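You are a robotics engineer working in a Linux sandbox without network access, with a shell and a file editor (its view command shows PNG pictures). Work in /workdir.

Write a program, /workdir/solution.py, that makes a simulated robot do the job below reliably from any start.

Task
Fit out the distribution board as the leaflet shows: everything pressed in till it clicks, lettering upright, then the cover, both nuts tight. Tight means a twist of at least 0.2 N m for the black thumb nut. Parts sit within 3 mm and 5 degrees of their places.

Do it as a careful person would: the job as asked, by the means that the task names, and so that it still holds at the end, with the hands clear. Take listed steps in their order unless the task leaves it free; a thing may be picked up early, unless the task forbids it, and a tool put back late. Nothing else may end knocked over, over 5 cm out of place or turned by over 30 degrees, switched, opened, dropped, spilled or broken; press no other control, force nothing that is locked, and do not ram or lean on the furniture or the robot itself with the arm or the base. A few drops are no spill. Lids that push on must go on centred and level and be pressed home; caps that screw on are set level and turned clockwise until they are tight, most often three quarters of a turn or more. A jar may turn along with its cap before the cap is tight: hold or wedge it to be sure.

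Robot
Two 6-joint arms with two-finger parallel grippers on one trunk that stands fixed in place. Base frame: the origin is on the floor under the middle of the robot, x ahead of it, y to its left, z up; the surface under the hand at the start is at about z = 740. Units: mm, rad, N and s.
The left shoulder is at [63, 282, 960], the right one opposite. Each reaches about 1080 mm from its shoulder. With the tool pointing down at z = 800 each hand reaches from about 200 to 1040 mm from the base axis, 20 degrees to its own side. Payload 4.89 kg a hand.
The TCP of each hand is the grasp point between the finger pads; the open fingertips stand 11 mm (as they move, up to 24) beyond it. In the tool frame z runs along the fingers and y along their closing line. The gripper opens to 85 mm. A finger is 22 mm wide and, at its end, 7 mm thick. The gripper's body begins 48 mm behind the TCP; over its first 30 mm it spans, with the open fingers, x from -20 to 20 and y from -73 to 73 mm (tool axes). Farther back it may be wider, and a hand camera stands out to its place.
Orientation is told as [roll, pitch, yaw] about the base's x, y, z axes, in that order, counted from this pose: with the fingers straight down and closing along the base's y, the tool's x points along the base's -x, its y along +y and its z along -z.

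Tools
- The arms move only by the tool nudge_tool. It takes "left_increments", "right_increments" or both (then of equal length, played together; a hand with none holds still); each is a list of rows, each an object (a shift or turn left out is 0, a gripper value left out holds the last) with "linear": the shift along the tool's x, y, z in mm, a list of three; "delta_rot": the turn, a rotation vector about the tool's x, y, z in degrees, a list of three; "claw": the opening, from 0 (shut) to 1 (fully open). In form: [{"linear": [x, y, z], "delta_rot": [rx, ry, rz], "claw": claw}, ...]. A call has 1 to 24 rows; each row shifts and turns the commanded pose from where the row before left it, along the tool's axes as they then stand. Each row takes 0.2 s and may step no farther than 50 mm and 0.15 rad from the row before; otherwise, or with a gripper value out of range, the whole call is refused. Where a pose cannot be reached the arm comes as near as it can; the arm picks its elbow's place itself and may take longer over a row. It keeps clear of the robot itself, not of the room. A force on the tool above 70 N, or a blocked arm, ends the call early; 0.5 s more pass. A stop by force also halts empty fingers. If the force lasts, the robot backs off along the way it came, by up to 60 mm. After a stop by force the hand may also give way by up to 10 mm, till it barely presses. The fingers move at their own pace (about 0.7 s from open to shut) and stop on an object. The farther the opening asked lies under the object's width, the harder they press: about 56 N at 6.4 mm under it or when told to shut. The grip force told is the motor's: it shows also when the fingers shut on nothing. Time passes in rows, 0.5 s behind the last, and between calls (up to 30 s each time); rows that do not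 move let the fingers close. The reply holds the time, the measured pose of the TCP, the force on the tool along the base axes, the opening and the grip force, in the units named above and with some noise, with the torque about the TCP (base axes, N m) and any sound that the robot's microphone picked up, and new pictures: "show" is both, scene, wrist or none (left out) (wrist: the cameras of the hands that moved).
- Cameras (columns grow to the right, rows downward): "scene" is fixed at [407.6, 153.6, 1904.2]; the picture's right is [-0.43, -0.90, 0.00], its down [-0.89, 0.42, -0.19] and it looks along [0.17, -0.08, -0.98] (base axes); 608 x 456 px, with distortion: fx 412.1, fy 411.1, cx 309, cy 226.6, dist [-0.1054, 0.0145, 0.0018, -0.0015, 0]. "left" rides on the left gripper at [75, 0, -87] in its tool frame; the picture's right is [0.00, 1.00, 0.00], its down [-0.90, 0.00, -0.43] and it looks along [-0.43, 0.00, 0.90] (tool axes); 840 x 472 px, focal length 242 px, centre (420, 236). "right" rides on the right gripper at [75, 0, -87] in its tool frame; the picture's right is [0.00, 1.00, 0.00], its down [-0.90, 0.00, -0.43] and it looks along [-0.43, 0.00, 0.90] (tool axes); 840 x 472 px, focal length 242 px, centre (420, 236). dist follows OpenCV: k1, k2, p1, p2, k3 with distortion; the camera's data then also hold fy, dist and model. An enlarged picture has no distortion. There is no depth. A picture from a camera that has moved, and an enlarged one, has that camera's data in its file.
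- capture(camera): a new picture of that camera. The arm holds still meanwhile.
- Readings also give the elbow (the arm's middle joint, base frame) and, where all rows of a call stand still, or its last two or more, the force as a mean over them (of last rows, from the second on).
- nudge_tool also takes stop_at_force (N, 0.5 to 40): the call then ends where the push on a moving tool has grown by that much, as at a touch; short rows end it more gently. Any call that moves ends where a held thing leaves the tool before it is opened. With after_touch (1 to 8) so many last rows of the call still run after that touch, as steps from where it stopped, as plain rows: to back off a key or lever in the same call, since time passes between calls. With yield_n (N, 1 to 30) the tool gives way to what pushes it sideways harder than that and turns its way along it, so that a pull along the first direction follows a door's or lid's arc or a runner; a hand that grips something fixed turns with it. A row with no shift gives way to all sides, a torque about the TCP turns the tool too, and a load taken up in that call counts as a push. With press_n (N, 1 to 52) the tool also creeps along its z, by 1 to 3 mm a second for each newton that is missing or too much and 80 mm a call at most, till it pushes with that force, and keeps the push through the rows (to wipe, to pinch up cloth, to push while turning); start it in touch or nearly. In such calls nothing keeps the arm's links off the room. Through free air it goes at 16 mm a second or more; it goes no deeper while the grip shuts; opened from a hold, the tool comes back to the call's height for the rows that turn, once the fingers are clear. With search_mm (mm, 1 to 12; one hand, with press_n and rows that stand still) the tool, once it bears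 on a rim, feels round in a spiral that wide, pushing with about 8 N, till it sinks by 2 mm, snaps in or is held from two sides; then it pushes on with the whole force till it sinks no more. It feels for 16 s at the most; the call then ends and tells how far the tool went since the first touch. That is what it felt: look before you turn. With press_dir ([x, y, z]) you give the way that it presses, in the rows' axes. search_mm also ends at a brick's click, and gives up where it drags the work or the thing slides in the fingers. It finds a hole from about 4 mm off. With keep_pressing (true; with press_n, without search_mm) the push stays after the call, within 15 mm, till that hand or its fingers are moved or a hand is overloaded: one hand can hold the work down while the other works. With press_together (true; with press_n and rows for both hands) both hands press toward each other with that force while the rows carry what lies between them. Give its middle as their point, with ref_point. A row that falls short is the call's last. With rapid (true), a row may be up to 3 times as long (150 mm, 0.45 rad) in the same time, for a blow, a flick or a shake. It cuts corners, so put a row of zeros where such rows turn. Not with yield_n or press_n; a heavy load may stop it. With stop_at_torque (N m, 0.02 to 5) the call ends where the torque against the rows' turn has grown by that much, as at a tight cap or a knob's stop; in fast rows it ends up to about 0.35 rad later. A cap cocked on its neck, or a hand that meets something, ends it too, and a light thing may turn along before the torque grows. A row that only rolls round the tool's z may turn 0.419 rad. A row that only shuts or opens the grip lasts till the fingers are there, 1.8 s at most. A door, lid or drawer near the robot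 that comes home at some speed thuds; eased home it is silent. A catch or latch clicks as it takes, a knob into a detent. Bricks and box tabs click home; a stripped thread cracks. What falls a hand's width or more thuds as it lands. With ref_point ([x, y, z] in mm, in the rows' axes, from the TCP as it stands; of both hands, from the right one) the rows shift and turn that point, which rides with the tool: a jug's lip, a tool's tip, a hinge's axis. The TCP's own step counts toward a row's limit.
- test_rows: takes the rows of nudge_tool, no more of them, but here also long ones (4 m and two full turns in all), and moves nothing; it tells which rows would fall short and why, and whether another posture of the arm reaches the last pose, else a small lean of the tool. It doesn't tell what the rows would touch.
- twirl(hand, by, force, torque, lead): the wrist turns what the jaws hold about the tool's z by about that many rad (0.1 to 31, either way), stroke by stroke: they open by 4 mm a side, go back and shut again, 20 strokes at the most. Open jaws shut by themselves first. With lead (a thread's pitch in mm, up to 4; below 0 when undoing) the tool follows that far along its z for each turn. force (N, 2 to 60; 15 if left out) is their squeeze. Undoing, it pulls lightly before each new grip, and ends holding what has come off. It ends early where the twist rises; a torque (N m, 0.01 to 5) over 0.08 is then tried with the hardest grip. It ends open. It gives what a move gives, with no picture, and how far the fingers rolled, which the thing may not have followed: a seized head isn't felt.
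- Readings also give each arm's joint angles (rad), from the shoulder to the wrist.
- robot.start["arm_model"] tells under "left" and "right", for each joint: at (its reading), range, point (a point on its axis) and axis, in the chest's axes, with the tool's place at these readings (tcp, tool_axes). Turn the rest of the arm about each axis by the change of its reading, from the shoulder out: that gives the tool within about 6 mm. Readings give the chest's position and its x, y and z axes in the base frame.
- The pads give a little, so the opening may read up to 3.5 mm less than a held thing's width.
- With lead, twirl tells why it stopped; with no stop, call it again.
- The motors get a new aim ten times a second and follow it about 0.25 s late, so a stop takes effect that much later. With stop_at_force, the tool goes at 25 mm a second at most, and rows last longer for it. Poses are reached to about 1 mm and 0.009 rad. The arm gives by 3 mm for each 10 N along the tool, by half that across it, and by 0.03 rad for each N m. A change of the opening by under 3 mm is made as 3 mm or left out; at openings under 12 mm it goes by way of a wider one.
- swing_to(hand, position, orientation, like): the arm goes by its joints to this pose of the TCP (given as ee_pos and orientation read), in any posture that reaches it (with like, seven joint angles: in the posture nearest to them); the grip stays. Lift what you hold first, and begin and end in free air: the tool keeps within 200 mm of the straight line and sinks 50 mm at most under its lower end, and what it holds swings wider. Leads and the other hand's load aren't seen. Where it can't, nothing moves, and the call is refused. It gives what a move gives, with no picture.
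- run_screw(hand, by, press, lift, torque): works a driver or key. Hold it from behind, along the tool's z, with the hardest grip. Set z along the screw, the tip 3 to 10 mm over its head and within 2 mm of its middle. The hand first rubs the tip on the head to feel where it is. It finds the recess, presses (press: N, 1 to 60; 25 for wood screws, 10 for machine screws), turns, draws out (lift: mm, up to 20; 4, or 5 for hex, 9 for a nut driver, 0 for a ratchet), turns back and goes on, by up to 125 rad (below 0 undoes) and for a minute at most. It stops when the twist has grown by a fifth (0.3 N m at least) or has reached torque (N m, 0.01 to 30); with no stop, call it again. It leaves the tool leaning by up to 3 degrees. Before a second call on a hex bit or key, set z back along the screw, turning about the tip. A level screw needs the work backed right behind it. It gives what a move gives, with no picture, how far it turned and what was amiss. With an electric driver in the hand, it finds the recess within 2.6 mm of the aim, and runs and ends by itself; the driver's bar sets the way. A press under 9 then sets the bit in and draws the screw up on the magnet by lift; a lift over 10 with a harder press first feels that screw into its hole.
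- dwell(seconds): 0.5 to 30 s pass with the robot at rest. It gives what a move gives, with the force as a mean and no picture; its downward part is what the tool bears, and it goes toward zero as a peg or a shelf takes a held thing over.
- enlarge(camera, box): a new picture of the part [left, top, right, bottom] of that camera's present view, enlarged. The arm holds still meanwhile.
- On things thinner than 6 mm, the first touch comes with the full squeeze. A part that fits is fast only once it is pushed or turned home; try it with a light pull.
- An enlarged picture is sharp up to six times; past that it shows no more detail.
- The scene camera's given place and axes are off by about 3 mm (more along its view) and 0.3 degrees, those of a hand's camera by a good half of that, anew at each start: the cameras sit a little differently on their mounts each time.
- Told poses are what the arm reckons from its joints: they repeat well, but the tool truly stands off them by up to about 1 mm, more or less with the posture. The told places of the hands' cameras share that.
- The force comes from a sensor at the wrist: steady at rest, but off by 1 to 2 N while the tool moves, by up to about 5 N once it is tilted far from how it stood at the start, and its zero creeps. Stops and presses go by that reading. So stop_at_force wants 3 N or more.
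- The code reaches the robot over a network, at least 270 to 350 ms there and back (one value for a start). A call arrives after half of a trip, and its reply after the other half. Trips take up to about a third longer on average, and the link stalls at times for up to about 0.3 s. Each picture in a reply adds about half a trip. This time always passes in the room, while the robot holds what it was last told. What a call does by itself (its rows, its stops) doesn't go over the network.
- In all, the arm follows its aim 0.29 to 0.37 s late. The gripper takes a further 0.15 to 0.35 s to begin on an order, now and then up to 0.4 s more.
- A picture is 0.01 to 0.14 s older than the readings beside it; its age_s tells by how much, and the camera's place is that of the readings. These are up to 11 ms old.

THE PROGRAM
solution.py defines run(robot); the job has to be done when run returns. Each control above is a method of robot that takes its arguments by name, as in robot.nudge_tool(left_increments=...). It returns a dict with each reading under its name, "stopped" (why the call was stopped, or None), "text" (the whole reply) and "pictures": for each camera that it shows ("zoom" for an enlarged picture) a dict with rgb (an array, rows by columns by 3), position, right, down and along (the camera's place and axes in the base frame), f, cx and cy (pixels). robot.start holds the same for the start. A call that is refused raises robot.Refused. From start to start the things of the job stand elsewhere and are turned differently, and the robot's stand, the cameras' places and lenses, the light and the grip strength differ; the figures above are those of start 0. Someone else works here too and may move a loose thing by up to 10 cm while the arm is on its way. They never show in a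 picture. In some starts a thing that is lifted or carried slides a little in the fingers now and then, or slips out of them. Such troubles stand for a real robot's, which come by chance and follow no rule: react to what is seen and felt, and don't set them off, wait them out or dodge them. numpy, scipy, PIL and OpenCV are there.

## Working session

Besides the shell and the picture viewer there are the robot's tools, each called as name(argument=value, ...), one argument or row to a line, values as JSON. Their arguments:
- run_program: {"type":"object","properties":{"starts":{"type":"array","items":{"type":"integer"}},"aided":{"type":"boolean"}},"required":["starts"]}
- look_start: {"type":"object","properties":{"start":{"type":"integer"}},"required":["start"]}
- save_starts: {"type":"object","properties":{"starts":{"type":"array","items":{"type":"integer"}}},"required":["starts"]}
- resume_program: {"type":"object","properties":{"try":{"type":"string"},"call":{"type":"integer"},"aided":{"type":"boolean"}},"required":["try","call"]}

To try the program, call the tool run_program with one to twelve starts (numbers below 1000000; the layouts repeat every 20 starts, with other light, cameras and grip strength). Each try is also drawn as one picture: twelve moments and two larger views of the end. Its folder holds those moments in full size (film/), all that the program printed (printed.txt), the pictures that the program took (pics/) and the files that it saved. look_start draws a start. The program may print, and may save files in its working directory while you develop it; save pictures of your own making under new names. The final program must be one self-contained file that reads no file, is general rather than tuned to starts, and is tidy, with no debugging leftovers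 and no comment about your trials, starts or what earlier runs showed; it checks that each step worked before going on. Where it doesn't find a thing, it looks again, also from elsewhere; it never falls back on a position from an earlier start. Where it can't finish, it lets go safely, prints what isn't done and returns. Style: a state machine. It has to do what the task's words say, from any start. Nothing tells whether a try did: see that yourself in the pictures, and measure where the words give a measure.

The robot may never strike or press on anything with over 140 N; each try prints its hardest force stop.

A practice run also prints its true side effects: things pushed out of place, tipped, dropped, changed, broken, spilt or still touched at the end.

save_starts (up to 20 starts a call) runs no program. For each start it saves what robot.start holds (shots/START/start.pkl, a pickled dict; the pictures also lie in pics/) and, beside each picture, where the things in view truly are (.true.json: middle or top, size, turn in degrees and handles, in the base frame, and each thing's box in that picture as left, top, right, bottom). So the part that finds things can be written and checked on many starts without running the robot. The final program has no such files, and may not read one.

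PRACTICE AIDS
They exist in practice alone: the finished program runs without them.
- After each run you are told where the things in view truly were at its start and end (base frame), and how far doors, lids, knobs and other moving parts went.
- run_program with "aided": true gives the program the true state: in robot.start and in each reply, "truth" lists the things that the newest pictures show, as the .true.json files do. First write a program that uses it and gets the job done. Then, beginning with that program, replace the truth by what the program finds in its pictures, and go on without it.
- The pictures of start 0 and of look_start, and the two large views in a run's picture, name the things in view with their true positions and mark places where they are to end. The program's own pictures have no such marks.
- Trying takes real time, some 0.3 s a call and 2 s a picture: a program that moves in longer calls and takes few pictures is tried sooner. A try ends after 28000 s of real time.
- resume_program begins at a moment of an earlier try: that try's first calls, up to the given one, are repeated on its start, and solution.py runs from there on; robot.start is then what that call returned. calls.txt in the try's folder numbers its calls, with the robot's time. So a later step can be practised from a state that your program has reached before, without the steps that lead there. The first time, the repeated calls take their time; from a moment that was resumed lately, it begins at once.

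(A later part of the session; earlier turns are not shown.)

```bash
cd /workdir; cat src/10_geometry.py src/20_shapes.py src/25_parts.py
```

```text
import itertools
from dataclasses import dataclass, replace
from functools import cached_property, lru_cache

import cv2
import numpy as np
from scipy.spatial import ConvexHull
from scipy.spatial.transform import Rotation

# ------------------------------------------------------------------ geometry

X, Y, Z = np.eye(3)


def unit(v):
    v = np.asarray(v, float)
    return v / np.maximum(np.linalg.norm(v, axis=-1, keepdims=True), 1e-12)


def turn(axis, degrees):
    return cv2.Rodrigues(unit(axis) * np.radians(degrees))[0]


def rotvec(R):
    return Rotation.from_matrix(R).as_rotvec()


def pose(position=(0, 0, 0), R=np.eye(3)):
    T = np.eye(4)
    T[:3, :3], T[:3, 3] = R, position
    return T


def inverse(T):
    return pose(-T[:3, :3].T @ T[:3, 3], T[:3, :3].T)


def carry(T, points):
    return np.asarray(points, float) @ T[:3, :3].T + T[:3, 3]


def shifted(T, shift):
    return pose(T[:3, 3] + shift, T[:3, :3])


def nudged(T, step, pivot):
    """T shifted by step[:3] and turned by the rotation vector step[3:] about pivot."""
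    R = cv2.Rodrigues(step[3:])[0]
    return pose(pivot + step[:3] + R @ (T[:3, 3] - pivot), R @ T[:3, :3])


def apart(A, B):
    """Distance (mm) and angle (degrees) between two poses."""
    return np.linalg.norm(A[:3, 3] - B[:3, 3]), np.degrees(np.linalg.norm(rotvec(A[:3, :3].T @ B[:3, :3])))


def angle(a, b):
    return np.degrees(np.arccos(np.clip(unit(a) @ unit(b), -1, 1)))


def aligning(a, b):
    """The shortest rotation that takes direction a to direction b."""
    axis = np.cross(a, b)
    if np.linalg.norm(axis) < 1e-9:
        axis = np.cross(a, X if abs(unit(a)[0]) < 0.9 else Y)
    return turn(axis, angle(a, b))


def heading(R):
    return np.degrees(np.arctan2(R[1, 0], R[0, 0]))


class Blocks:
    """Boxes that stand for a body when room is checked: their poses and half sizes."""

    def __init__(self, poses=(), halves=()):
        self.poses, self.halves = np.reshape(poses, (-1, 4, 4)), np.reshape(halves, (-1, 3))

    def __add__(self, other):
        return Blocks(np.vstack([self.poses, other.poses]), np.vstack([self.halves, other.halves]))

    def at(self, T):
        """The boxes carried to one pose, or to each of several."""
        T = np.reshape(T, (-1, 1, 4, 4))
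        return Blocks(T @ self.poses, np.tile(self.halves, (len(T), 1)))

    def gaps(self, other, most=30.0):
        """For each box: its gap to the nearest of the other's, below zero where they overlap."""
        gaps = np.full(len(self.poses), most)
        spread = [(np.abs(b.poses[:, :3, :3]) * b.halves[:, None]).sum(2) for b in (self, other)]
        near = np.ones((len(self.poses), len(other.poses)), bool)
        for k in range(3):
            between = np.abs(self.poses[:, k, 3:] - other.poses[:, k, 3]) - spread[1][:, k]
            near &= between < spread[0][:, k:k + 1] + most
        i, j = np.nonzero(near)
        A, B = self.poses[i, :3, :3].swapaxes(1, 2), other.poses[j, :3, :3].swapaxes(1, 2)
        axes = np.hstack([A, B, unit(np.cross(A[:, :, None], B[:, None]) + 1e-9 * Z).reshape(-1, 9, 3)])
        sides = np.hstack([A * self.halves[i, :, None], B * other.halves[j, :, None]])
        offset = self.poses[i, :3, 3:] - other.poses[j, :3, 3:]
        np.minimum.at(gaps, i, (np.abs(axes @ offset)[..., 0] - np.abs(axes @ sides.swapaxes(1, 2)).sum(2)).max(1))
        return gaps


def block(points, R=np.eye(3)):
    """The box with the axes R round these points."""
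    local = np.array(points, float) @ R
    return Blocks(pose(R @ (local.min(0) + local.max(0)) / 2, R), np.ptp(local, axis=0) / 2)

# -------------------------------------------------------------------- shapes

MAT, WHITE, GREY, BLACK, SLATE, BLUE, GREEN, RED, YELLOW, ORANGE, METAL = range(11)
NOTHING = -1


class Solid:
    """A convex body of one colour. A print is a thin one that lies on another's face."""

    def __init__(self, points, colour, is_print=False):
        self.points, self.colour, self.is_print = np.array(points, float), colour, is_print
        planes = ConvexHull(self.points).equations
        _, first = np.unique(planes.round(4) + 0.0, axis=0, return_index=True)
        self.planes = planes[first]
        on = np.abs(self.points @ self.planes[:, :3].T + self.planes[:, 3]) < 1e-3
        self.faces = [np.nonzero(column)[0] for column in on.T]
        shared = on.astype(int) @ on.T
        self.edges = [(a, b) for a, b in zip(*np.nonzero(np.triu(shared, 1) >= 2))
                      if not is_print or max(a, b) < len(points) // 2]

    def block(self):
        ways = [np.eye(3)] + [aligning(Z, plane[:3]) for plane in self.planes]
        return min((block(self.points, R) for R in ways), key=lambda b: round(b.halves.prod()))


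def span(v):
    return (-v, v) if np.isscalar(v) else v


def corners(x, y, z):
    return list(itertools.product(span(x), span(y), span(z)))


def box(x, y, z, colour, bevel=0.0):
    """x, y and z are ranges, or half sizes about zero."""
    points = np.array(corners(x, y, z), float)
    if bevel:
        inward = np.sign(points.mean(0) - points) * bevel
        points = np.vstack([points + inward * (1 - axis) for axis in np.eye(3)])
    return Solid(points, colour)


def ring(x, y, z, radius, sides=16):
    a = np.arange(sides) * 2 * np.pi / sides
    return [(x + radius * c, y + radius * s, z) for c, s in zip(np.cos(a), np.sin(a))]


def drum(x, y, z, radius, colour, sides=16):
    return Solid(ring(x, y, z[0], radius, sides) + ring(x, y, z[1], radius, sides), colour)


def printed(outline, normal, colour):
    outline = np.array(outline, float)
    return Solid(np.vstack([outline + 0.1 * normal, outline - 0.1 * normal]), colour, True)


def patch(x, y, z, colour):
    return printed(corners(x, y, [z]), Z, colour)


def spot(x, y, z, radius, colour):
    return printed(ring(x, y, z, radius), Z, colour)


def end_patch(x, y, z, colour):
    return printed(corners(x, [y], z), Y * np.sign(y), colour)


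class Shape:
    """Solids in one frame, with points along their edges and over their faces."""

    def __init__(self, solids):
        self.solids = solids
        self.planes = np.vstack([s.planes for s in solids])
        self.starts = np.cumsum([0] + [len(s.planes) for s in solids[:-1]])
        self.colours = np.array([s.colour for s in solids] + [NOTHING])
        self.points = np.vstack([s.points for s in solids])
        self.low, self.high = self.points.min(0), self.points.max(0)
        self.centre = (self.low + self.high) / 2
        self.radius = np.linalg.norm(self.points - self.centre, axis=1).max()

    @cached_property
    def blocks(self):
        return sum((s.block() for s in self.solids if not s.is_print), Blocks())

    def depth_inside(self, points):
        """For each point and solid: how far the point lies inside it."""
        return -np.maximum.reduceat(points @ self.planes[:, :3].T + self.planes[:, 3], self.starts, axis=1)

    @cached_property
    def edges(self):
        """Points on the edges, and the edges' directions there."""
        step = np.clip(self.radius / 22, 1.0, 6.0)
        points, dirs = [], []
        for s in self.solids:
            for a, b in s.edges:
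                line = s.points[b] - s.points[a]
                n = max(1, round(np.linalg.norm(line) / step))
                points.append(s.points[a] + np.outer((np.arange(n) + 0.5) / n, line))
                dirs.append(np.tile(unit(line), (n, 1)))
        points, dirs = np.vstack(points), np.vstack(dirs)
        keep = self.depth_inside(points).max(1) < 0.15
        return points[keep], dirs[keep]

    @cached_property
    def faces(self):
        """Points on the faces, with the normal, colour and area of each."""
        step = self.radius / 6
        rows = []
        for s in self.solids:
            for plane, face in zip(s.planes, s.faces):
                n, rim = plane[:3], s.points[face]
                axes = aligning(Z, n)[:, :2]
                flat = (rim - rim.mean(0)) @ axes
                low, size = flat.min(0), np.ptp(flat, axis=0)
                if size.min() < 2.2:
                    continue
                counts = np.maximum(1, np.round(size / step)).astype(int)
                for cell in np.ndindex(*counts):
                    p = rim.mean(0) + axes @ (low + (np.array(cell) + 0.5) / counts * size)
                    if (s.planes[:, :3] @ p + s.planes[:, 3]).max() < 1e-3:
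                        rows.append([*p, *n, s.colour, np.prod(size / counts)])
        rows = np.array(rows)
        rows = rows[self.depth_inside(rows[:, :3] + 0.03 * rows[:, 3:6]).max(1) < 0]
        return rows[:, :3], rows[:, 3:6], rows[:, 6].astype(int), rows[:, 7]

    def cast(self, T, eye, rays):
        """Where rays from eye first meet the shape at pose T: distance, colour and normal."""
        eye, rays = carry(inverse(T), eye), rays @ T[:3, :3]
        reach = np.full(len(rays), np.inf)
        solid, normal = np.full(len(rays), -1), np.zeros((len(rays), 3))
        near = np.linalg.norm(np.cross(rays, self.centre - eye), axis=1) < self.radius
        if near.any():
            slope = (rays[near] @ self.planes[:, :3].T).astype(np.float32)
            slope[np.abs(slope) < 1e-9] = 1e-9
            t = -(self.planes[:, :3] @ eye + self.planes[:, 3]).astype(np.float32) / slope
            entering = np.where(slope < 0, t, -np.inf)
            enter = np.maximum.reduceat(entering, self.starts, axis=1)
            leave = np.minimum.reduceat(np.where(slope > 0, t, np.inf), self.starts, axis=1)
            enter[(enter > leave) | (enter < 0)] = np.inf
            reach[near] = enter.min(1)
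            solid[near] = np.where(np.isfinite(reach[near]), enter.argmin(1), -1)
            normal[near] = self.planes[(entering == reach[near, None]).argmax(1), :3]
        return reach, self.colours[solid], normal @ T[:3, :3].T



# --------------------------------------------------------------------- parts
# A part's frame, as it sits in the board: x along the rail, y to the back, z up from its underside.

def module_body(half, top):
    """A rail module's white body: two feet, the rail's groove between them, and a yellow tab in front."""
    solids = [box(half, 41, (5, top), WHITE), end_patch(5.1, -41, (1, 4.65), YELLOW)]
    foot = np.array(corners(half - 1.5, (19.2, 41), [0]) + corners(half, (17.7, 41), (1.5, 5)))
    for s in (-1, 1):
        solids.append(Solid(foot * (1, s, 1), WHITE))
        solids += [end_patch((x - 4.6, x + 4.6), s * 41, (16, 28), BLACK) for x in ((0,) if half < 10 else (-9, 9))]
    return solids


def switch_shape(half, colour, toggle, screws, slots):
    return Shape(module_body(half, 44)
                 + [box(half, 22.45, (43, 66), colour, 0.9), box(half - 3, (-16, -8), (65, 73), toggle, 0.9),
                    patch(half - 1.5, (7.55, 18.7), 66, WHITE)]
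                 + [spot(x, y, 44, 4.25, GREY) for x, y in screws]
                 + [patch((x - 3.6, x + 3.6), (-34, -30), 44, BLACK) for x in slots])


def base_shape():
    prong = np.array(corners(8.8, (22.6, 41), (22, 42.7)) + corners(8.8, (23.9, 41), [44]))
    return Shape(module_body(8.8, 22) + [Solid(prong * (1, s, 1), WHITE) for s in (-1, 1)]
                 + [spot(0, y, 44, 4.25, GREY) for y in (-32, 32)])


def cartridge_shape():
    return Shape([box(8.6, 22.45, (0, 44), ORANGE), patch(7.1, (7.35, 16.35), 44, WHITE),
                  patch(4, (-12, -4), 44, GREEN)])


def bar_shape(colour):
    solids = [Solid(corners(34, 7, [0]) + corners(35, 8, (1, 18)), colour), box(32.7, 4.05, (18, 26), METAL)]
    for x in (-27.15, -9.05, 9.05, 27.15):
        solids.append(drum(x, 0, (26, 27.7), 2.85, METAL, 10))
        solids += [printed([(a, s * 4.05, b) for a, b, _ in ring(x, 21.5, 0, 2.27, 10)], s * Y, BLACK) for s in (-1, 1)]
    return Shape(solids)


def busbar_shape():
    return Shape([box(43.1, 8.05, (8.85, 20), BLACK), box(18.1, (-26, -8), (0, 20), BLACK),
                  patch(40.1, 1.55, 20, METAL)]
                 + [box((x - 2.6, x + 2.6), 1, (0, 8.85), METAL) for x in range(-36, 37, 18)])


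def walls(x, y, z, thickness, centre=(0, 0)):
    low, high = np.array(centre) - (x, y), np.array(centre) + (x, y)
    return [box(*ranges, z, WHITE) for ranges in (
        ((low[0], high[0]), (low[1], low[1] + thickness)), ((low[0], high[0]), (high[1] - thickness, high[1])),
        ((low[0], low[0] + thickness), (low[1], high[1])), ((high[0] - thickness, high[0]), (low[1], high[1])))]


STUDS = ((-97, -66), (97, -66))


def cover_shape():
    lid = [box(x, y, (44.5, 47), WHITE) for x, y in (
        (115, (23.25, 93)), (115, (-93, -23.25)), ((-115, -81.6), 93), ((81.6, 115), 93))]
    return Shape(walls(115, 93, (0, 47), 2.5) + lid + [spot(x, y, 47, 4, BLACK) for x, y in STUDS]
                 + [box(29.7, (36.2, 49.8), (45, 65), GREY, 1.5), patch(39.9, (63, 80.8), 47, YELLOW)])


def nut_shape():
    return Shape([drum(0, 0, (3, 16), 12.2, BLACK, 24), drum(0, 0, (0, 3), 9.5, BLACK),
                  spot(0, 0, 16, 4.73, METAL), spot(0, 0, 16.05, 3.37, BLACK)])


def board_shape():
    solids = [box(133, 109, (0, 8), SLATE), box(115, 93, (8, 12), WHITE), patch(55, (-108, -97.8), 8, WHITE)]
    solids += walls(115, 93, (8, 28), 3.5) + walls(111.3, 89.7, (27, 31), 2.3)
    for s, colour, (x, y) in zip((-1, 1), (BLUE, GREEN), STUDS):
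        solids += [box(sorted((s * 81.5, s * 89)), 20, (12, 36), BLACK),
                   box(81.5, sorted((s * 12.5, s * 17.5)), (18.5, 19.5), METAL),
                   patch((s * 45 - 9.9, s * 45 + 9.9), (45.2, 55), 12, colour),
                   drum(x, y, (12, 72.5), 8.1, WHITE), drum(x, y, (72.5, 85.5), 3, METAL)]
        solids += walls(38.55, 11.6, (12, 18), 2.25, (s * 45, 68))
    return Shape(solids)


SHEET = pose((0, -96, 5), turn(X, 60))


def leaflet_shape():
    stand = [(x, y, z) for x in (-204, 204) for y, z in ((-88, 0), (96, 0), (52, 243))]
    shape = Shape([Solid(carry(SHEET, corners(210, (0, 297), (-1, 0))), WHITE), Solid(stand, WHITE)])
    shape.blocks = (block(carry(SHEET, corners(210, (0, 297), (-25, 0))), SHEET[:3, :3])
                    + block(corners(204, (-40, 96), (0, 100))) + block(corners(204, (10, 80), (100, 190))))
    return shape


def grip(closing, x, y, z):
    """The stretch of a part that may lie between the pads: a box whose y axis is the closing line."""
    return block(corners(x, y, z), aligning(Y, closing))


@dataclass(eq=False)
class Kind:
    """A kind of thing. It is fitted by one of its first `fitting_grips` grips.

    twins are turns about the shape's centre that leave its outline about the same, and mark is the point,
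    normal and colour of a print that tells them apart. alike are turns that leave it just the same."""
    name: str
    shape: Shape
    grips: tuple = ()
    twins: tuple = ()
    mark: tuple = None
    alike: tuple = ()
    fitting_grips: int = 1
    tumbles: bool = True

    @cached_property
    def weight_centre(self):
        blocks = self.shape.blocks
        return np.average(blocks.poses[:, :3, 3], axis=0, weights=blocks.halves.prod(1))

    @cached_property
    def rests(self):
        """The poses in which it stands on a level top at z = 0: upright first, then the steadiest."""
        points, rests = self.shape.points, []
        for plane in Solid(points, NOTHING).planes if self.tumbles else ():
            R = aligning(plane[:3], -Z)
            turned, centre = points @ R.T, R @ self.weight_centre
            low = turned[:, 2].min()
            rim = ConvexHull(turned[turned[:, 2] < low + 0.3, :2]).equations
            steadiness = -(rim[:, :2] @ centre[:2] + rim[:, 2]).max() / (centre[2] - low)
            if steadiness > 0.12 and plane[2] > -0.99:
                rests.append((steadiness, pose(-low * Z, R)))
        kept = [np.eye(4)]
        for _, rest in sorted(rests, key=lambda r: -r[0]):
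            if all(angle(rest[2, :3], other[2, :3]) > 10 for other in kept):
                kept.append(rest)
        return kept

    def variants(self, T):
        centre = self.shape.centre
        return [T] + [T @ pose(centre - R @ centre, R) for R in self.twins]

    def rest_near(self, T):
        """The rest that is nearest to the way in which it lies at T."""
        return max(self.rests, key=lambda rest: rest[2, :3] @ T[2, :3])


HALF_TURN = (turn(Z, 180),)
SQUARE = tuple(turn(X, a) @ turn(Z, b) for a in (0, 90, 180, 270) for b in (0, 180))[1:]
ROUND = tuple(turn(Z, a) for a in range(30, 360, 30))
TERMINALS = [(-9, 32), (9, 32), (-9, -32), (9, -32)]
ENDS = ((-41, -22.6), (22.6, 41))


def bar_kind(name, colour):
    grips = (grip(X, 35, 8, (1, 18)), grip(Y, 20, 8, (1, 18)), grip(Z, 30, 4, (0, 26)))
    return Kind(name, bar_shape(colour), grips, alike=HALF_TURN)


def switch_kind(name, half, *looks):
    grips = (grip(Y, half, 22.45, (44, 66)), grip(X, half, 22.45, (18, 62)), *(grip(Z, half, y, (0, 44)) for y in ENDS))
    return Kind(name, switch_shape(half, *looks), grips, HALF_TURN)


BOARD = Kind("board", board_shape(), twins=HALF_TURN, tumbles=False)
LEAFLET = Kind("leaflet", leaflet_shape(), tumbles=False)
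CARTON = Kind("carton", Shape([box(55, 35, (0, 48), WHITE)]), tumbles=False)
NEUTRAL_BAR = bar_kind("neutral bar", BLUE)
EARTH_BAR = bar_kind("earth bar", GREEN)
MAIN_SWITCH = switch_kind("main switch", 17.8, BLACK, RED, TERMINALS, [])
TRIP = switch_kind("earth leakage trip", 17.8, GREY, BLACK, TERMINALS[:3], [9])
BREAKERS = {colour: switch_kind(f"{name} breaker", 8.8, colour, BLACK, [(0, 32)], [0])
            for name, colour in (("green", GREEN), ("red", RED), ("blue", BLUE), ("yellow", YELLOW))}
SURGE_BASE = Kind("surge base", base_shape(),
                  (grip(X, 8.8, 17, (7, 22)), *(grip(Y, 8.8, y, (22, 43)) for y in ENDS), grip(Z, 8.8, 17, (5, 22))),
                  HALF_TURN, ((0, -41, 2.8), -Y, YELLOW))
CARTRIDGE = Kind("surge cartridge", cartridge_shape(), tuple(grip(way, 8.6, 22.45, (0, 44)) for way in (Y, X, Z)),
                 SQUARE, ((0, -8, 44), Z, GREEN))
BUSBAR = Kind("comb busbar", busbar_shape(), (grip(X, 18.1, (-26, -8), (0, 20)), grip(Y, 18.1, (-26, 8.05), (9, 20))))
COVER = Kind("cover", cover_shape(), (grip(Y, 12, (36.2, 49.8), (47, 63.5)),), HALF_TURN, tumbles=False)
NUT = Kind("thumb nut", nut_shape(), tuple(grip(Y, 7, 12.6, (3, 16)).at(pose(R=turn(Z, a))) for a in range(0, 180, 30)),
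           alike=ROUND, fitting_grips=6)
```

```bash
cd /workdir; cat src/30_view.py src/35_find.py
```

```text
# ------------------------------------------------------------------ pictures

class View:
    """A picture with its camera. hidden lists (shape, pose) of things that may stand in the way."""

    def __init__(self, picture, camera, hidden=()):
        self.rgb = picture["rgb"]
        self.camera, self.eye = camera, camera[:3, 3]
        self.f, self.middle = picture["f"], np.array([picture["cx"], picture["cy"]]) - PIXEL_ORIGIN
        self.size = np.array(self.rgb.shape[1::-1])
        self.hidden = list(hidden)
        self.blurs, self._odds = {}, None

    def project(self, points):
        local = (points - self.eye) @ self.camera[:3, :3]
        return self.middle + self.f * local[..., :2] / np.maximum(local[..., 2:], 1.0)

    def rays(self, pixels):
        local = np.column_stack([(pixels - self.middle) / self.f, np.ones(len(pixels))])
        return unit(local @ self.camera[:3, :3].T)

    def holds(self, pixels, margin=0):
        return ((pixels >= margin) & (pixels <= self.size - 1 - margin)).all(-1)

    def scale(self, point):
        """Pixels a millimetre at this point."""
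        return self.f / max((point - self.eye) @ self.camera[:3, 2], 1.0)

    def blurred(self, sigma):
        if sigma not in self.blurs:
            self.blurs[sigma] = cv2.GaussianBlur(self.rgb.astype(np.float32), (0, 0), sigma)
        return self.blurs[sigma]

    def cast(self, things, pixels):
        rays = self.rays(pixels)
        reach, colour, normal = np.full(len(rays), np.inf), np.full(len(rays), NOTHING), np.zeros((len(rays), 3))
        for shape, T in things:
            r, c, n = shape.cast(T, self.eye, rays)
            first = r < reach
            reach[first], colour[first], normal[first] = r[first], c[first], n[first]
        return reach, colour, normal


PIXEL_ORIGIN = 0.5


def sample(image, pixels):
    flat = pixels.reshape(len(pixels), -1, 2).astype(np.float32)
    return cv2.remap(image, flat, None, cv2.INTER_LINEAR, borderMode=cv2.BORDER_REPLICATE).reshape(
        pixels.shape[:-1] + image.shape[2:])


def camera_of(picture):
    axes = np.column_stack([picture["right"], picture["down"], picture["along"]])
    return pose(picture["position"], Rotation.from_matrix(axes).as_matrix())


@dataclass
class Outline:
    """The points of a shape's edges that one view should show."""
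    view: View
    index: np.ndarray
    points: np.ndarray
    dirs: np.ndarray
    strong: np.ndarray
    sides: np.ndarray

    def place(self, T):
        """The points in the room, in the picture, and the edges' normals in the picture."""
        points = carry(T, self.points)
        pixels = self.view.project(points)
        along = unit(self.view.project(points + 0.1 * self.dirs @ T[:3, :3].T) - pixels)
        return points, pixels, along[:, ::-1] * (1, -1)


def outline(view, shape, T, others=()):
    index = np.nonzero(view.holds(view.project(carry(T, shape.edges[0])), 4))[0]
    found = Outline(view, index, shape.edges[0][index], shape.edges[1][index], None, None)
    points, pixels, normals = found.place(T)
    reach = np.linalg.norm(points - view.eye, axis=1)
    pixel = 1 / view.scale(carry(T, shape.centre))
    aside = normals * max(0.4, 0.15 / pixel)
    (r0, c0, n0), (r1, c1, n1) = (view.cast([(shape, T)], pixels + s * aside) for s in (-1, 1))
    slack = 1.0 + 2 * pixel
    nearest = np.minimum(r0, r1)
    step = np.maximum(r0, r1) > nearest + slack + 1.0
    strong = c0 != c1
    keep = (np.abs(nearest - reach) < slack) & (strong | step | ((n0 * n1).sum(1) < 0.5))
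    keep &= np.linalg.norm(np.cross(found.dirs @ T[:3, :3].T, unit(points - view.eye)), axis=1) > 0.25
    blockers = view.hidden + list(others)
    for side in (-1, 1):
        if blockers and keep.any():
            keep[keep] = view.cast(blockers, (pixels + side * 2.5 * normals)[keep])[0] > reach[keep] - 1.0
    return Outline(view, index[keep], found.points[keep], found.dirs[keep], strong[keep],
                   np.column_stack([c0, c1])[keep])


def find_edges(line, T, window):
    """Searches window mm to both sides of each point: the offsets (px) of the edges and their weights."""
    view = line.view
    points, pixels, normals = line.place(T)
    reach = max(window * view.scale(points.mean(0)), 2.0)
    pace = max(0.5, reach / 10)
    steps = np.arange(-np.ceil(reach / pace) - 2, np.ceil(reach / pace) + 3) * pace
    sigma = 0.8 if pace < 1.2 else 1.5 if pace < 2.5 else 3.0
    grid = pixels[:, None] + steps[None, :, None] * normals[:, None]
    along = normals[:, None, ::-1] * (1, -1) * 2 * sigma
    profile = sum(sample(view.blurred(sigma), grid + k * along) for k in (-1, 0, 1)) / 3
    slope = np.linalg.norm(profile[:, 2:] - profile[:, :-2], axis=2) / (2 * pace) * max(sigma, pace)
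    steps = steps[1:-1]
    peak = (slope[:, 1:-1] >= slope[:, :-2]) & (slope[:, 1:-1] > slope[:, 2:])
    merit = np.sqrt(slope[:, 1:-1]) * np.exp(-0.5 * (steps[1:-1] / reach) ** 2) * peak
    best, rows = merit.argmax(1) + 1, np.arange(len(pixels))
    a, b, c = slope[rows, best - 1], slope[rows, best], slope[rows, best + 1]
    offset = steps[best] + pace * np.clip(0.5 * (a - c) / np.minimum(a - 2 * b + c, -1e-6), -0.5, 0.5)
    weight = np.clip((b - 2.0) / 6.0, 0, 1) * peak.any(1) * np.where(line.strong, 1.0, 0.5)
    return offset, weight


def edge_slopes(view, points, normals, pivot):
    """How the edge points move across their edges (px) with a shift and a turn about pivot."""
    R = view.camera[:3, :3]
    local = (points - view.eye) @ R
    depth = local[:, 2:]
    across = np.column_stack([normals, -(normals * local[:, :2] / depth).sum(1)]) * view.f / depth @ R.T
    return np.hstack([across, np.cross(points - pivot, across)])


def slack(shift, degrees, R=np.eye(3)):
    """How firmly a pose is known: spreads of the shifts and turns along the axes R, as an information matrix."""
    spread = np.concatenate([np.broadcast_to(shift, 3), np.radians(np.broadcast_to(degrees, 3))])
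    axes = np.kron(np.eye(2), R)
    return axes @ np.diag(spread ** -2.0) @ axes.T


@dataclass
class Fit:
    T: np.ndarray
    quality: float
    count: int
    spread: np.ndarray = None

    def support(self):
        """The quality, less what a few edge points could show by chance."""
        return self.quality - 1.5 / np.sqrt(self.count + 1)


def fit(shape, T, views, prior, windows=(3.0, 1.5, 0.8), others=()):
    """Moves the pose T until the shape's edges lie on those in the views."""
    pivot, moved = carry(T, shape.centre), np.zeros(6)
    hessian, lines = prior, []
    for window in windows:
        lines = [line for line in (outline(v, shape, T, others) for v in views) if len(line.points) > 5]
        if not lines:
            return Fit(T, 0.0, 0)
        for _ in range(2):
            rows = []
            for line in lines:
                offset, weight = find_edges(line, T, window)
                points, _, normals = line.place(T)
                noise = np.hypot(0.35, 0.25 * window * line.view.scale(pivot))
                rows.append(np.column_stack([edge_slopes(line.view, points, normals, pivot + moved[:3]) / noise,
                                             offset / noise, weight]))
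            rows = np.vstack(rows)
            J, offset, weight = rows[:, :6], rows[:, 6], rows[:, 7]
            step = np.zeros(6)
            for width in (3.0, 2.0, 1.5, 1.0, 1.0):
                w = 0.25 * weight / (1 + ((offset - J @ step) / width) ** 2) ** 2
                hessian = J.T * w @ J + prior
                step = np.linalg.solve(hessian, J.T @ (w * offset) - prior @ moved)
            T = nudged(T, step, pivot + moved[:3])
            moved += step
    good = total = 0
    for line in lines:
        offset, weight = find_edges(line, T, 1.0)
        near = np.abs(offset) < np.hypot(0.8, 0.4 * line.view.scale(pivot))
        good += (np.where(line.strong, 1.0, 0.3) * near * (weight > 0.15)).sum()
        total += np.where(line.strong, 1.0, 0.3).sum()
    return Fit(T, good / total, int(total), np.sqrt(np.diag(np.linalg.inv(hessian))))



# ------------------------------------------------------------ finding things

# For each colour, measured against the mat's: the two ends of its run in (log red/green, log blue/green),
# the spread about that run, its log brightness on top and at a side, and what a match is worth.
PALETTE = {
    MAT: ((-0.03, -0.01), (0.06, 0.02), 0.04, (-0.9, 0.4), (-0.9, 0.4), 0.0),
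    WHITE: ((0.25, 0.07), (0.27, 0.20), 0.06, (0.25, 2.0), (-0.45, 0.9), 1.4),
    GREY: ((0.26, 0.08), (0.28, 0.18), 0.06, (-0.3, 0.55), (-0.8, 0.15), 1.8),
    BLACK: ((0.2, 0.06), (0.31, 0.14), 0.07, (-4.0, 0.5), (-4.0, -0.35), 1.8),
    SLATE: ((0.23, 0.10), (0.14, 0.32), 0.06, (-0.9, 0.3), (-2.0, -0.2), 1.8),
    BLUE: ((0.08, 0.52), (-0.5, 0.85), 0.13, (-1.0, 0.8), (-2.0, 0.4), 3.5),
    GREEN: ((-0.2, -0.28), (-1.2, -0.75), 0.09, (-1.0, 0.7), (-2.0, 0.3), 3.5),
    RED: ((0.8, 0.1), (2.0, -0.1), 0.15, (-1.2, 0.7), (-2.0, 0.3), 3.5),
    YELLOW: ((0.33, -0.4), (0.55, -3.0), 0.11, (-0.8, 0.9), (-1.6, 0.5), 3.5),
    ORANGE: ((0.58, -0.15), (1.15, -1.3), 0.11, (-0.6, 0.8), (-1.6, 0.4), 3.5),
    METAL: ((0.28, 0.1), (0.5, -0.8), 0.15, (-3.0, 2.0), (-3.0, 2.0), 1.2),
}
WORTH = np.array([PALETTE[colour][5] for colour in range(len(PALETTE))], np.float32)
TABLE = 740.0
FAR = 350.0
WORK_AREA = np.array([(250.0, -650.0), (1200.0, 650.0)])


def mat_colour(rgb):
    """The mean log colour of the mat, which stands in for a white balance."""
    logs = np.log(rgb[::4, ::4].reshape(-1, 3) + 4.0)
    red, blue = logs[:, 0] - logs[:, 1], logs[:, 2] - logs[:, 1]
    for spread, middle in ((0.17, (-0.3, -0.17)), (0.06, None)):
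        middle = middle or (np.median(red[like]), np.median(blue[like]))
        like = (np.abs(red - middle[0]) < spread) & (np.abs(blue - middle[1]) < spread)
        if like.sum() < 30:
            return np.log((102, 134, 111))
    return np.median(logs[like], axis=0)


def colour_matches(rgb, mat):
    """How well each pixel matches each colour: an array of colour, side or top, row, column."""
    logs = np.log(rgb.astype(np.float32) + 4) - mat.astype(np.float32)
    chroma, bright = logs[..., ::2] - logs[..., 1:2], logs.mean(-1)
    grain = 0.02 * np.exp(-2 * bright.clip(-1.2, 1))
    matches = []
    for first, last, spread, top, side, _ in PALETTE.values():
        first, run = np.float32(first), np.float32(last) - np.float32(first)
        along = np.clip((chroma - first) @ run / (run @ run), 0, 1)
        hue = np.exp(-0.5 * ((chroma - first - along[..., None] * run) ** 2).sum(-1) / (spread ** 2 + grain ** 2))
        matches.append([hue * np.clip(0.5 + np.minimum(bright - low, high - bright) / 0.3, 0, 1)
                        for low, high in (side, top)])
    return np.array(matches, np.float32)


class Evidence:
    """What a view says about things that are not yet known, at half its resolution."""

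    def __init__(self, view, known=()):
        self.view = view
        half = cv2.resize(view.rgb, None, fx=0.5, fy=0.5, interpolation=cv2.INTER_AREA)
        self.height, self.width = half.shape[:2]
        self.matches = colour_matches(half, mat_colour(view.rgb)).reshape(2 * len(PALETTE), -1)
        self.explained = self.matches[MAT].copy()
        self.depth = np.full((self.height, self.width), np.inf, np.float32)
        self.depth[[0, -1]] = self.depth[:, [0, -1]] = 0
        self.depth = self.depth.ravel()
        lens = np.array([[view.f, 0, view.middle[0] + 0.5], [0, view.f, view.middle[1] + 0.5], [0, 0, 2]]) / 2
        self.projection = lens @ inverse(view.camera)[:3]
        for shape, T in view.hidden + list(known):
            self.add(shape, T)

    def add(self, shape, T):
        """Takes note of a known thing: it explains the pixels it covers, and hides what lies behind."""
        outer = self.view.project(carry(T, shape.points)) / 2
        low, high = np.maximum(outer.min(0), 0).astype(int), np.minimum(outer.max(0) + 2, (self.width, self.height))
        columns, rows = (a.ravel() for a in np.meshgrid(*map(np.arange, low, high.astype(int))))
        rays = self.view.rays(np.column_stack([columns, rows]) * 2 + 0.5)
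        reach, colour, normal = shape.cast(T, self.view.eye, rays)
        depth, index = reach * (rays @ self.view.camera[:3, 2]), rows * self.width + columns
        front = depth < self.depth[index]
        self.depth[index[front]] = depth[front]
        self.explained[index[front]] = self.matches[2 * colour[front] + (normal[front, 2] > 0.7), index[front]]

    def lookup(self, poses, points):
        """For each pose and point: its pixel, its depth, and whether nothing known hides it."""
        points = np.vstack([points.T, np.ones(len(points))]).astype(np.float32)
        u, v, depth = (self.projection @ poses).astype(np.float32).swapaxes(0, 1) @ points
        depth = np.maximum(depth, 1)
        index = (np.clip(v / depth, 0, self.height - 1).astype(np.int32) * self.width
                 + np.clip(u / depth, 0, self.width - 1).astype(np.int32))
        return index, depth, (depth < self.depth.take(index) + 2) & (depth > 20)

    def at(self, points):
        """The pixels of these points of the room, and whether nothing known hides them."""
        index, _, shown = self.lookup(np.eye(4)[None], points)
        return index[0], shown[0]

    def weigh(self, faces, poses):
        """For each pose of these face points: the sum of the odds for it, and the area in view."""
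        points, normals, colours, areas = faces
        index, depth, shown = self.lookup(poses, points)
        eye = ((self.view.eye - poses[:, :3, 3])[:, None] @ poses[:, :3, :3])[:, 0]
        facing = ((eye @ normals.T - (points * normals).sum(1)) * areas).astype(np.float32)
        weight = np.maximum(facing, 0) * shown * FAR ** 2 / (depth * depth * depth)
        match = self.matches.take(index + (2 * colours + (normals @ poses[0, 2, :3] > 0.7)) * len(self.depth))
        explained = self.explained.take(index)
        odds = WORTH[colours] * match * (1 - explained) - (1 - match) * (0.7 + 1.5 * explained)
        return (odds * weight).sum(1), weight.sum(1)


def weigh(faces, poses, evidence):
    sums = [e.weigh(faces, np.reshape(poses, (-1, 4, 4))) for e in evidence]
    return np.sum(sums, axis=0) if sums else np.zeros((2, len(np.reshape(poses, (-1, 4, 4)))))


def in_sight(evidence, shape, T):
    return [e for e in evidence if e.at(carry(T, shape.faces[0]))[1].mean() > 0.15]


def spun(T, pivot, places, yaws):
    """T turned about the upright through pivot by each yaw, with the pivot brought to each place."""
    turns = np.array([pose(R=turn(Z, yaw)) @ shifted(T, -pivot) for yaw in yaws])
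    poses = np.repeat(turns[None], len(places), axis=0)
    poses[..., :3, 3] += places[:, None]
    return poses.reshape(-1, 4, 4)


def climb(shape, T, evidence, step):
    """Shifts and turns a pose on the table to where the colours match best."""
    moves = np.array(list(itertools.product((0, -1, 1), (0, -1, 1), (0,))))
    for _ in range(14):
        pivot, yaw = carry(T, shape.centre), np.degrees(1.3 * step / shape.radius)
        poses = spun(T, pivot, pivot + step * moves, (0, -yaw, yaw))
        odds = weigh(shape.faces, poses, evidence)[0]
        T = poses[odds.argmax()]
        step /= 2 if odds.argmax() == 0 else 1
        if step < 0.6:
            break
    return odds.max(), T


def grid(area, step, z):
    return np.array(np.meshgrid(*map(np.arange, *area, (step, step)), z)).reshape(3, -1).T


def mat_outline(evidence):
    """The corners of the rectangle that the mat covers."""
    points = grid(WORK_AREA, 5, TABLE)
    mat = np.zeros(len(points))
    for e in evidence:
        index, shown = e.at(points)
        mat = np.maximum(mat, e.matches[MAT, index] * shown)
    mat = cv2.morphologyEx(np.uint8(mat > 0.5).reshape(len(np.unique(points[:, 1])), -1), cv2.MORPH_OPEN, np.ones((4, 4)))
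    _, labels, stats, _ = cv2.connectedComponentsWithStats(mat)
    inside = points[np.isin(labels, 1 + np.nonzero(stats[1:, cv2.CC_STAT_AREA] > 400)[0]).ravel(), :2]
    return np.array([inside.min(0) + 20, inside.max(0) - 20]) if len(inside) else WORK_AREA


def likely_places(shape, rest, evidence, taken, area, floor):
    """A telling point on top of a thing that stands in this way, and the places where its colour shows."""
    points, normals, colours, areas = shape.faces
    rise = normals @ rest[2, :3]
    on_top = rise > min(0.7, 0.9 * rise.max())
    colour = np.bincount(colours[on_top], (WORTH[colours] * areas)[on_top]).argmax()
    tell = np.nonzero(on_top & (colours == colour))[0]
    heights = points[tell] @ rest[2, :3]
    anchor = tell[(np.linalg.norm(points[tell] - points[tell].mean(0), axis=1) + 2 * heights).argmin()]
    pivot = carry(rest, points[anchor])
    places = grid(area, np.clip(shape.radius / 12, 2.5, 14), floor + pivot[2])
    best, empty = np.zeros(len(places)), np.zeros(len(places))
    for e in evidence:
        index, shown = e.at(places)
        best = np.maximum(best, e.matches[2 * colour + (rise[anchor] > 0.7), index] * (1 - e.explained[index]) * shown)
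        empty = np.maximum(empty, e.matches[MAT, index] * shown)
    places = places[(best > 0.4) & (empty < 0.6)]
    plumb = block([(0, 0, 1 - pivot[2]), (0, 0, 0)])
    return pivot, places[plumb.at(spun(np.eye(4), 0 * Z, places, [0])).gaps(taken, 1) > 0]


def guesses(shape, rest, evidence, taken, area, floor):
    """The likeliest poses of a thing that stands in this way within the area, with their odds."""
    pivot, places = likely_places(shape, rest, evidence, taken, area, floor)
    if not len(places):
        return []
    points, normals, colours, areas = shape.faces
    chance = np.clip(normals @ rest[2, :3] + 0.5, 0, 1)
    ladder, core = np.cumsum(areas * chance), block(shape.centre + 0.7 * (shape.points - shape.centre))
    by_place = spun(rest, pivot, places, np.arange(0, 360, 12)).reshape(len(places), -1, 4, 4)
    for count, yaws in ((24, 4), (150, 1)):
        few = np.searchsorted(ladder, (np.arange(count) + 0.5) / count * ladder[-1])
        faces, poses = (points[few], normals[few], colours[few], 1 / chance[few]), by_place.reshape(-1, 4, 4)
        odds = np.zeros(len(poses))
        for e in evidence:
            seen = e.at(poses[:, :3] @ [*shape.centre, 1])[1] | (shape.radius > 100)
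            if seen.any():
                odds[seen] += e.weigh(faces, poses[seen])[0]
        good = np.nonzero(odds > 0)[0]
        good = good[np.argsort(-odds[good])[:4000]]
        odds[good[core.at(poses[good]).gaps(taken, 1) < 0]] = 0
        odds = odds.reshape(len(by_place), -1)
        rows = np.argsort(-odds.max(1))[:400, None]
        by_place, odds = by_place[rows, np.argsort(-odds[rows[:, 0]])[:, :yaws]], odds[rows[:, 0]].max(1)
    found, least, centres = [], max(0, 0.3 * odds.max()), by_place[:, 0, :3] @ [*shape.centre, 1]
    while len(found) < 4 and odds.max() > least:
        T = by_place[odds.argmax(), 0]
        odds[np.linalg.norm(centres - carry(T, shape.centre), axis=1) < max(0.6 * shape.radius, 22)] = 0
        found.append(climb(shape, T, in_sight(evidence, shape, T), np.clip(shape.radius / 24, 1.2, 7)))
    return found


RESTING = slack((5, 5, 1), (0.4, 0.4, 5))


def best_variant(kind, T, evidence):
    """Of the poses with the same outline, the one whose colours match best."""
    variants = kind.variants(T)
    return variants[np.argmax([weigh(kind.shape.faces, V, evidence)[0, 0] for V in variants])]


def blocks_of(things):
    return sum((shape.blocks.at(T) for shape, T in things), Blocks())


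def bounds_of(things):
    return sum((block(shape.points).at(T) for shape, T in things), Blocks())


def settle(kind, T, evidence, known):
    """Fits a rough pose to the edges in all views, and judges it in each view by itself."""
    views = [e.view for e in in_sight(evidence, kind.shape, T)]
    windows = (16, 8, 4, 2) if kind.shape.radius > 100 else (3.5, 2)
    T = best_variant(kind, fit(kind.shape, T, views, RESTING, windows, known).T, evidence)
    singles = [fit(kind.shape, T, [view], slack(1.2, 0.3), (2,), known) for view in views]
    count = sum(single.count for single in singles)
    return Fit(T, sum(single.quality * single.count for single in singles) / max(count, 1), count)


def search(kinds, evidence, known, area, floor=TABLE, ways=3, patience=3):
    """Looks for things of these kinds, the plainest first. Returns (kind, pose) for those that it finds."""
    kinds, known, found = list(kinds), list(known), []
    refused = {kind: [] for kind in kinds}
    while kinds and patience:
        offers = []
        for kind in dict.fromkeys(kinds):
            taken = bounds_of([(shape, T) for shape, T in known if T[2, 3] > floor - 5] + refused[kind])
            rough = [g for rest in kind.rests[:ways] for g in guesses(kind.shape, rest, evidence, taken, area, floor)]
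            rough.sort(key=lambda g: -g[0])
            offers += [(kind, settle(kind, T, evidence, known)) for odds, T in rough[:6] if odds > 0.3 * rough[0][0]]
        count, left = len(found), offers
        while left := [(kind, offer) for kind, offer in left if kind in kinds and offer.quality > 0.45]:
            odds, seen = np.array([weigh(kind.shape.faces, offer.T, evidence)[:, 0] for kind, offer in left]).T
            best = np.argmax(odds * [offer.quality for _, offer in left])
            kind, offer = left.pop(best)
            if odds[best] > 0.3 * seen[best] and kind.shape.blocks.at(offer.T).gaps(blocks_of(known)).min() > -3:
                kinds.remove(kind)
                found.append((kind, offer.T))
                known.append((kind.shape, offer.T))
                for e in evidence:
                    e.add(kind.shape, offer.T)
        if len(found) == count:
            patience = patience - 1 if offers else 0
            for kind, offer in offers:
                refused[kind].append((kind.shape, offer.T))
    return found


def mark_shows(view, kind, T, known):
    """Whether the kind's mark shows where it should at the pose T; None if that spot can't be seen."""
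    point, normal, colour = kind.mark
    point, normal = carry(T, point), T[:3, :3] @ normal
    pixels = view.project(point + np.vstack([0 * Z, 0.8 * np.eye(3), -0.8 * np.eye(3)]))
    if (unit(view.eye - point) @ normal < 0.3 or not view.holds(pixels, 3).all()
            or view.cast(view.hidden + known, pixels)[0].min() < np.linalg.norm(view.eye - point)):
        return None
    matches = colour_matches(sample(view.blurred(0.8), pixels), mat_colour(view.rgb))
    return bool(np.median(matches[colour].max(0)) > 0.25)
```

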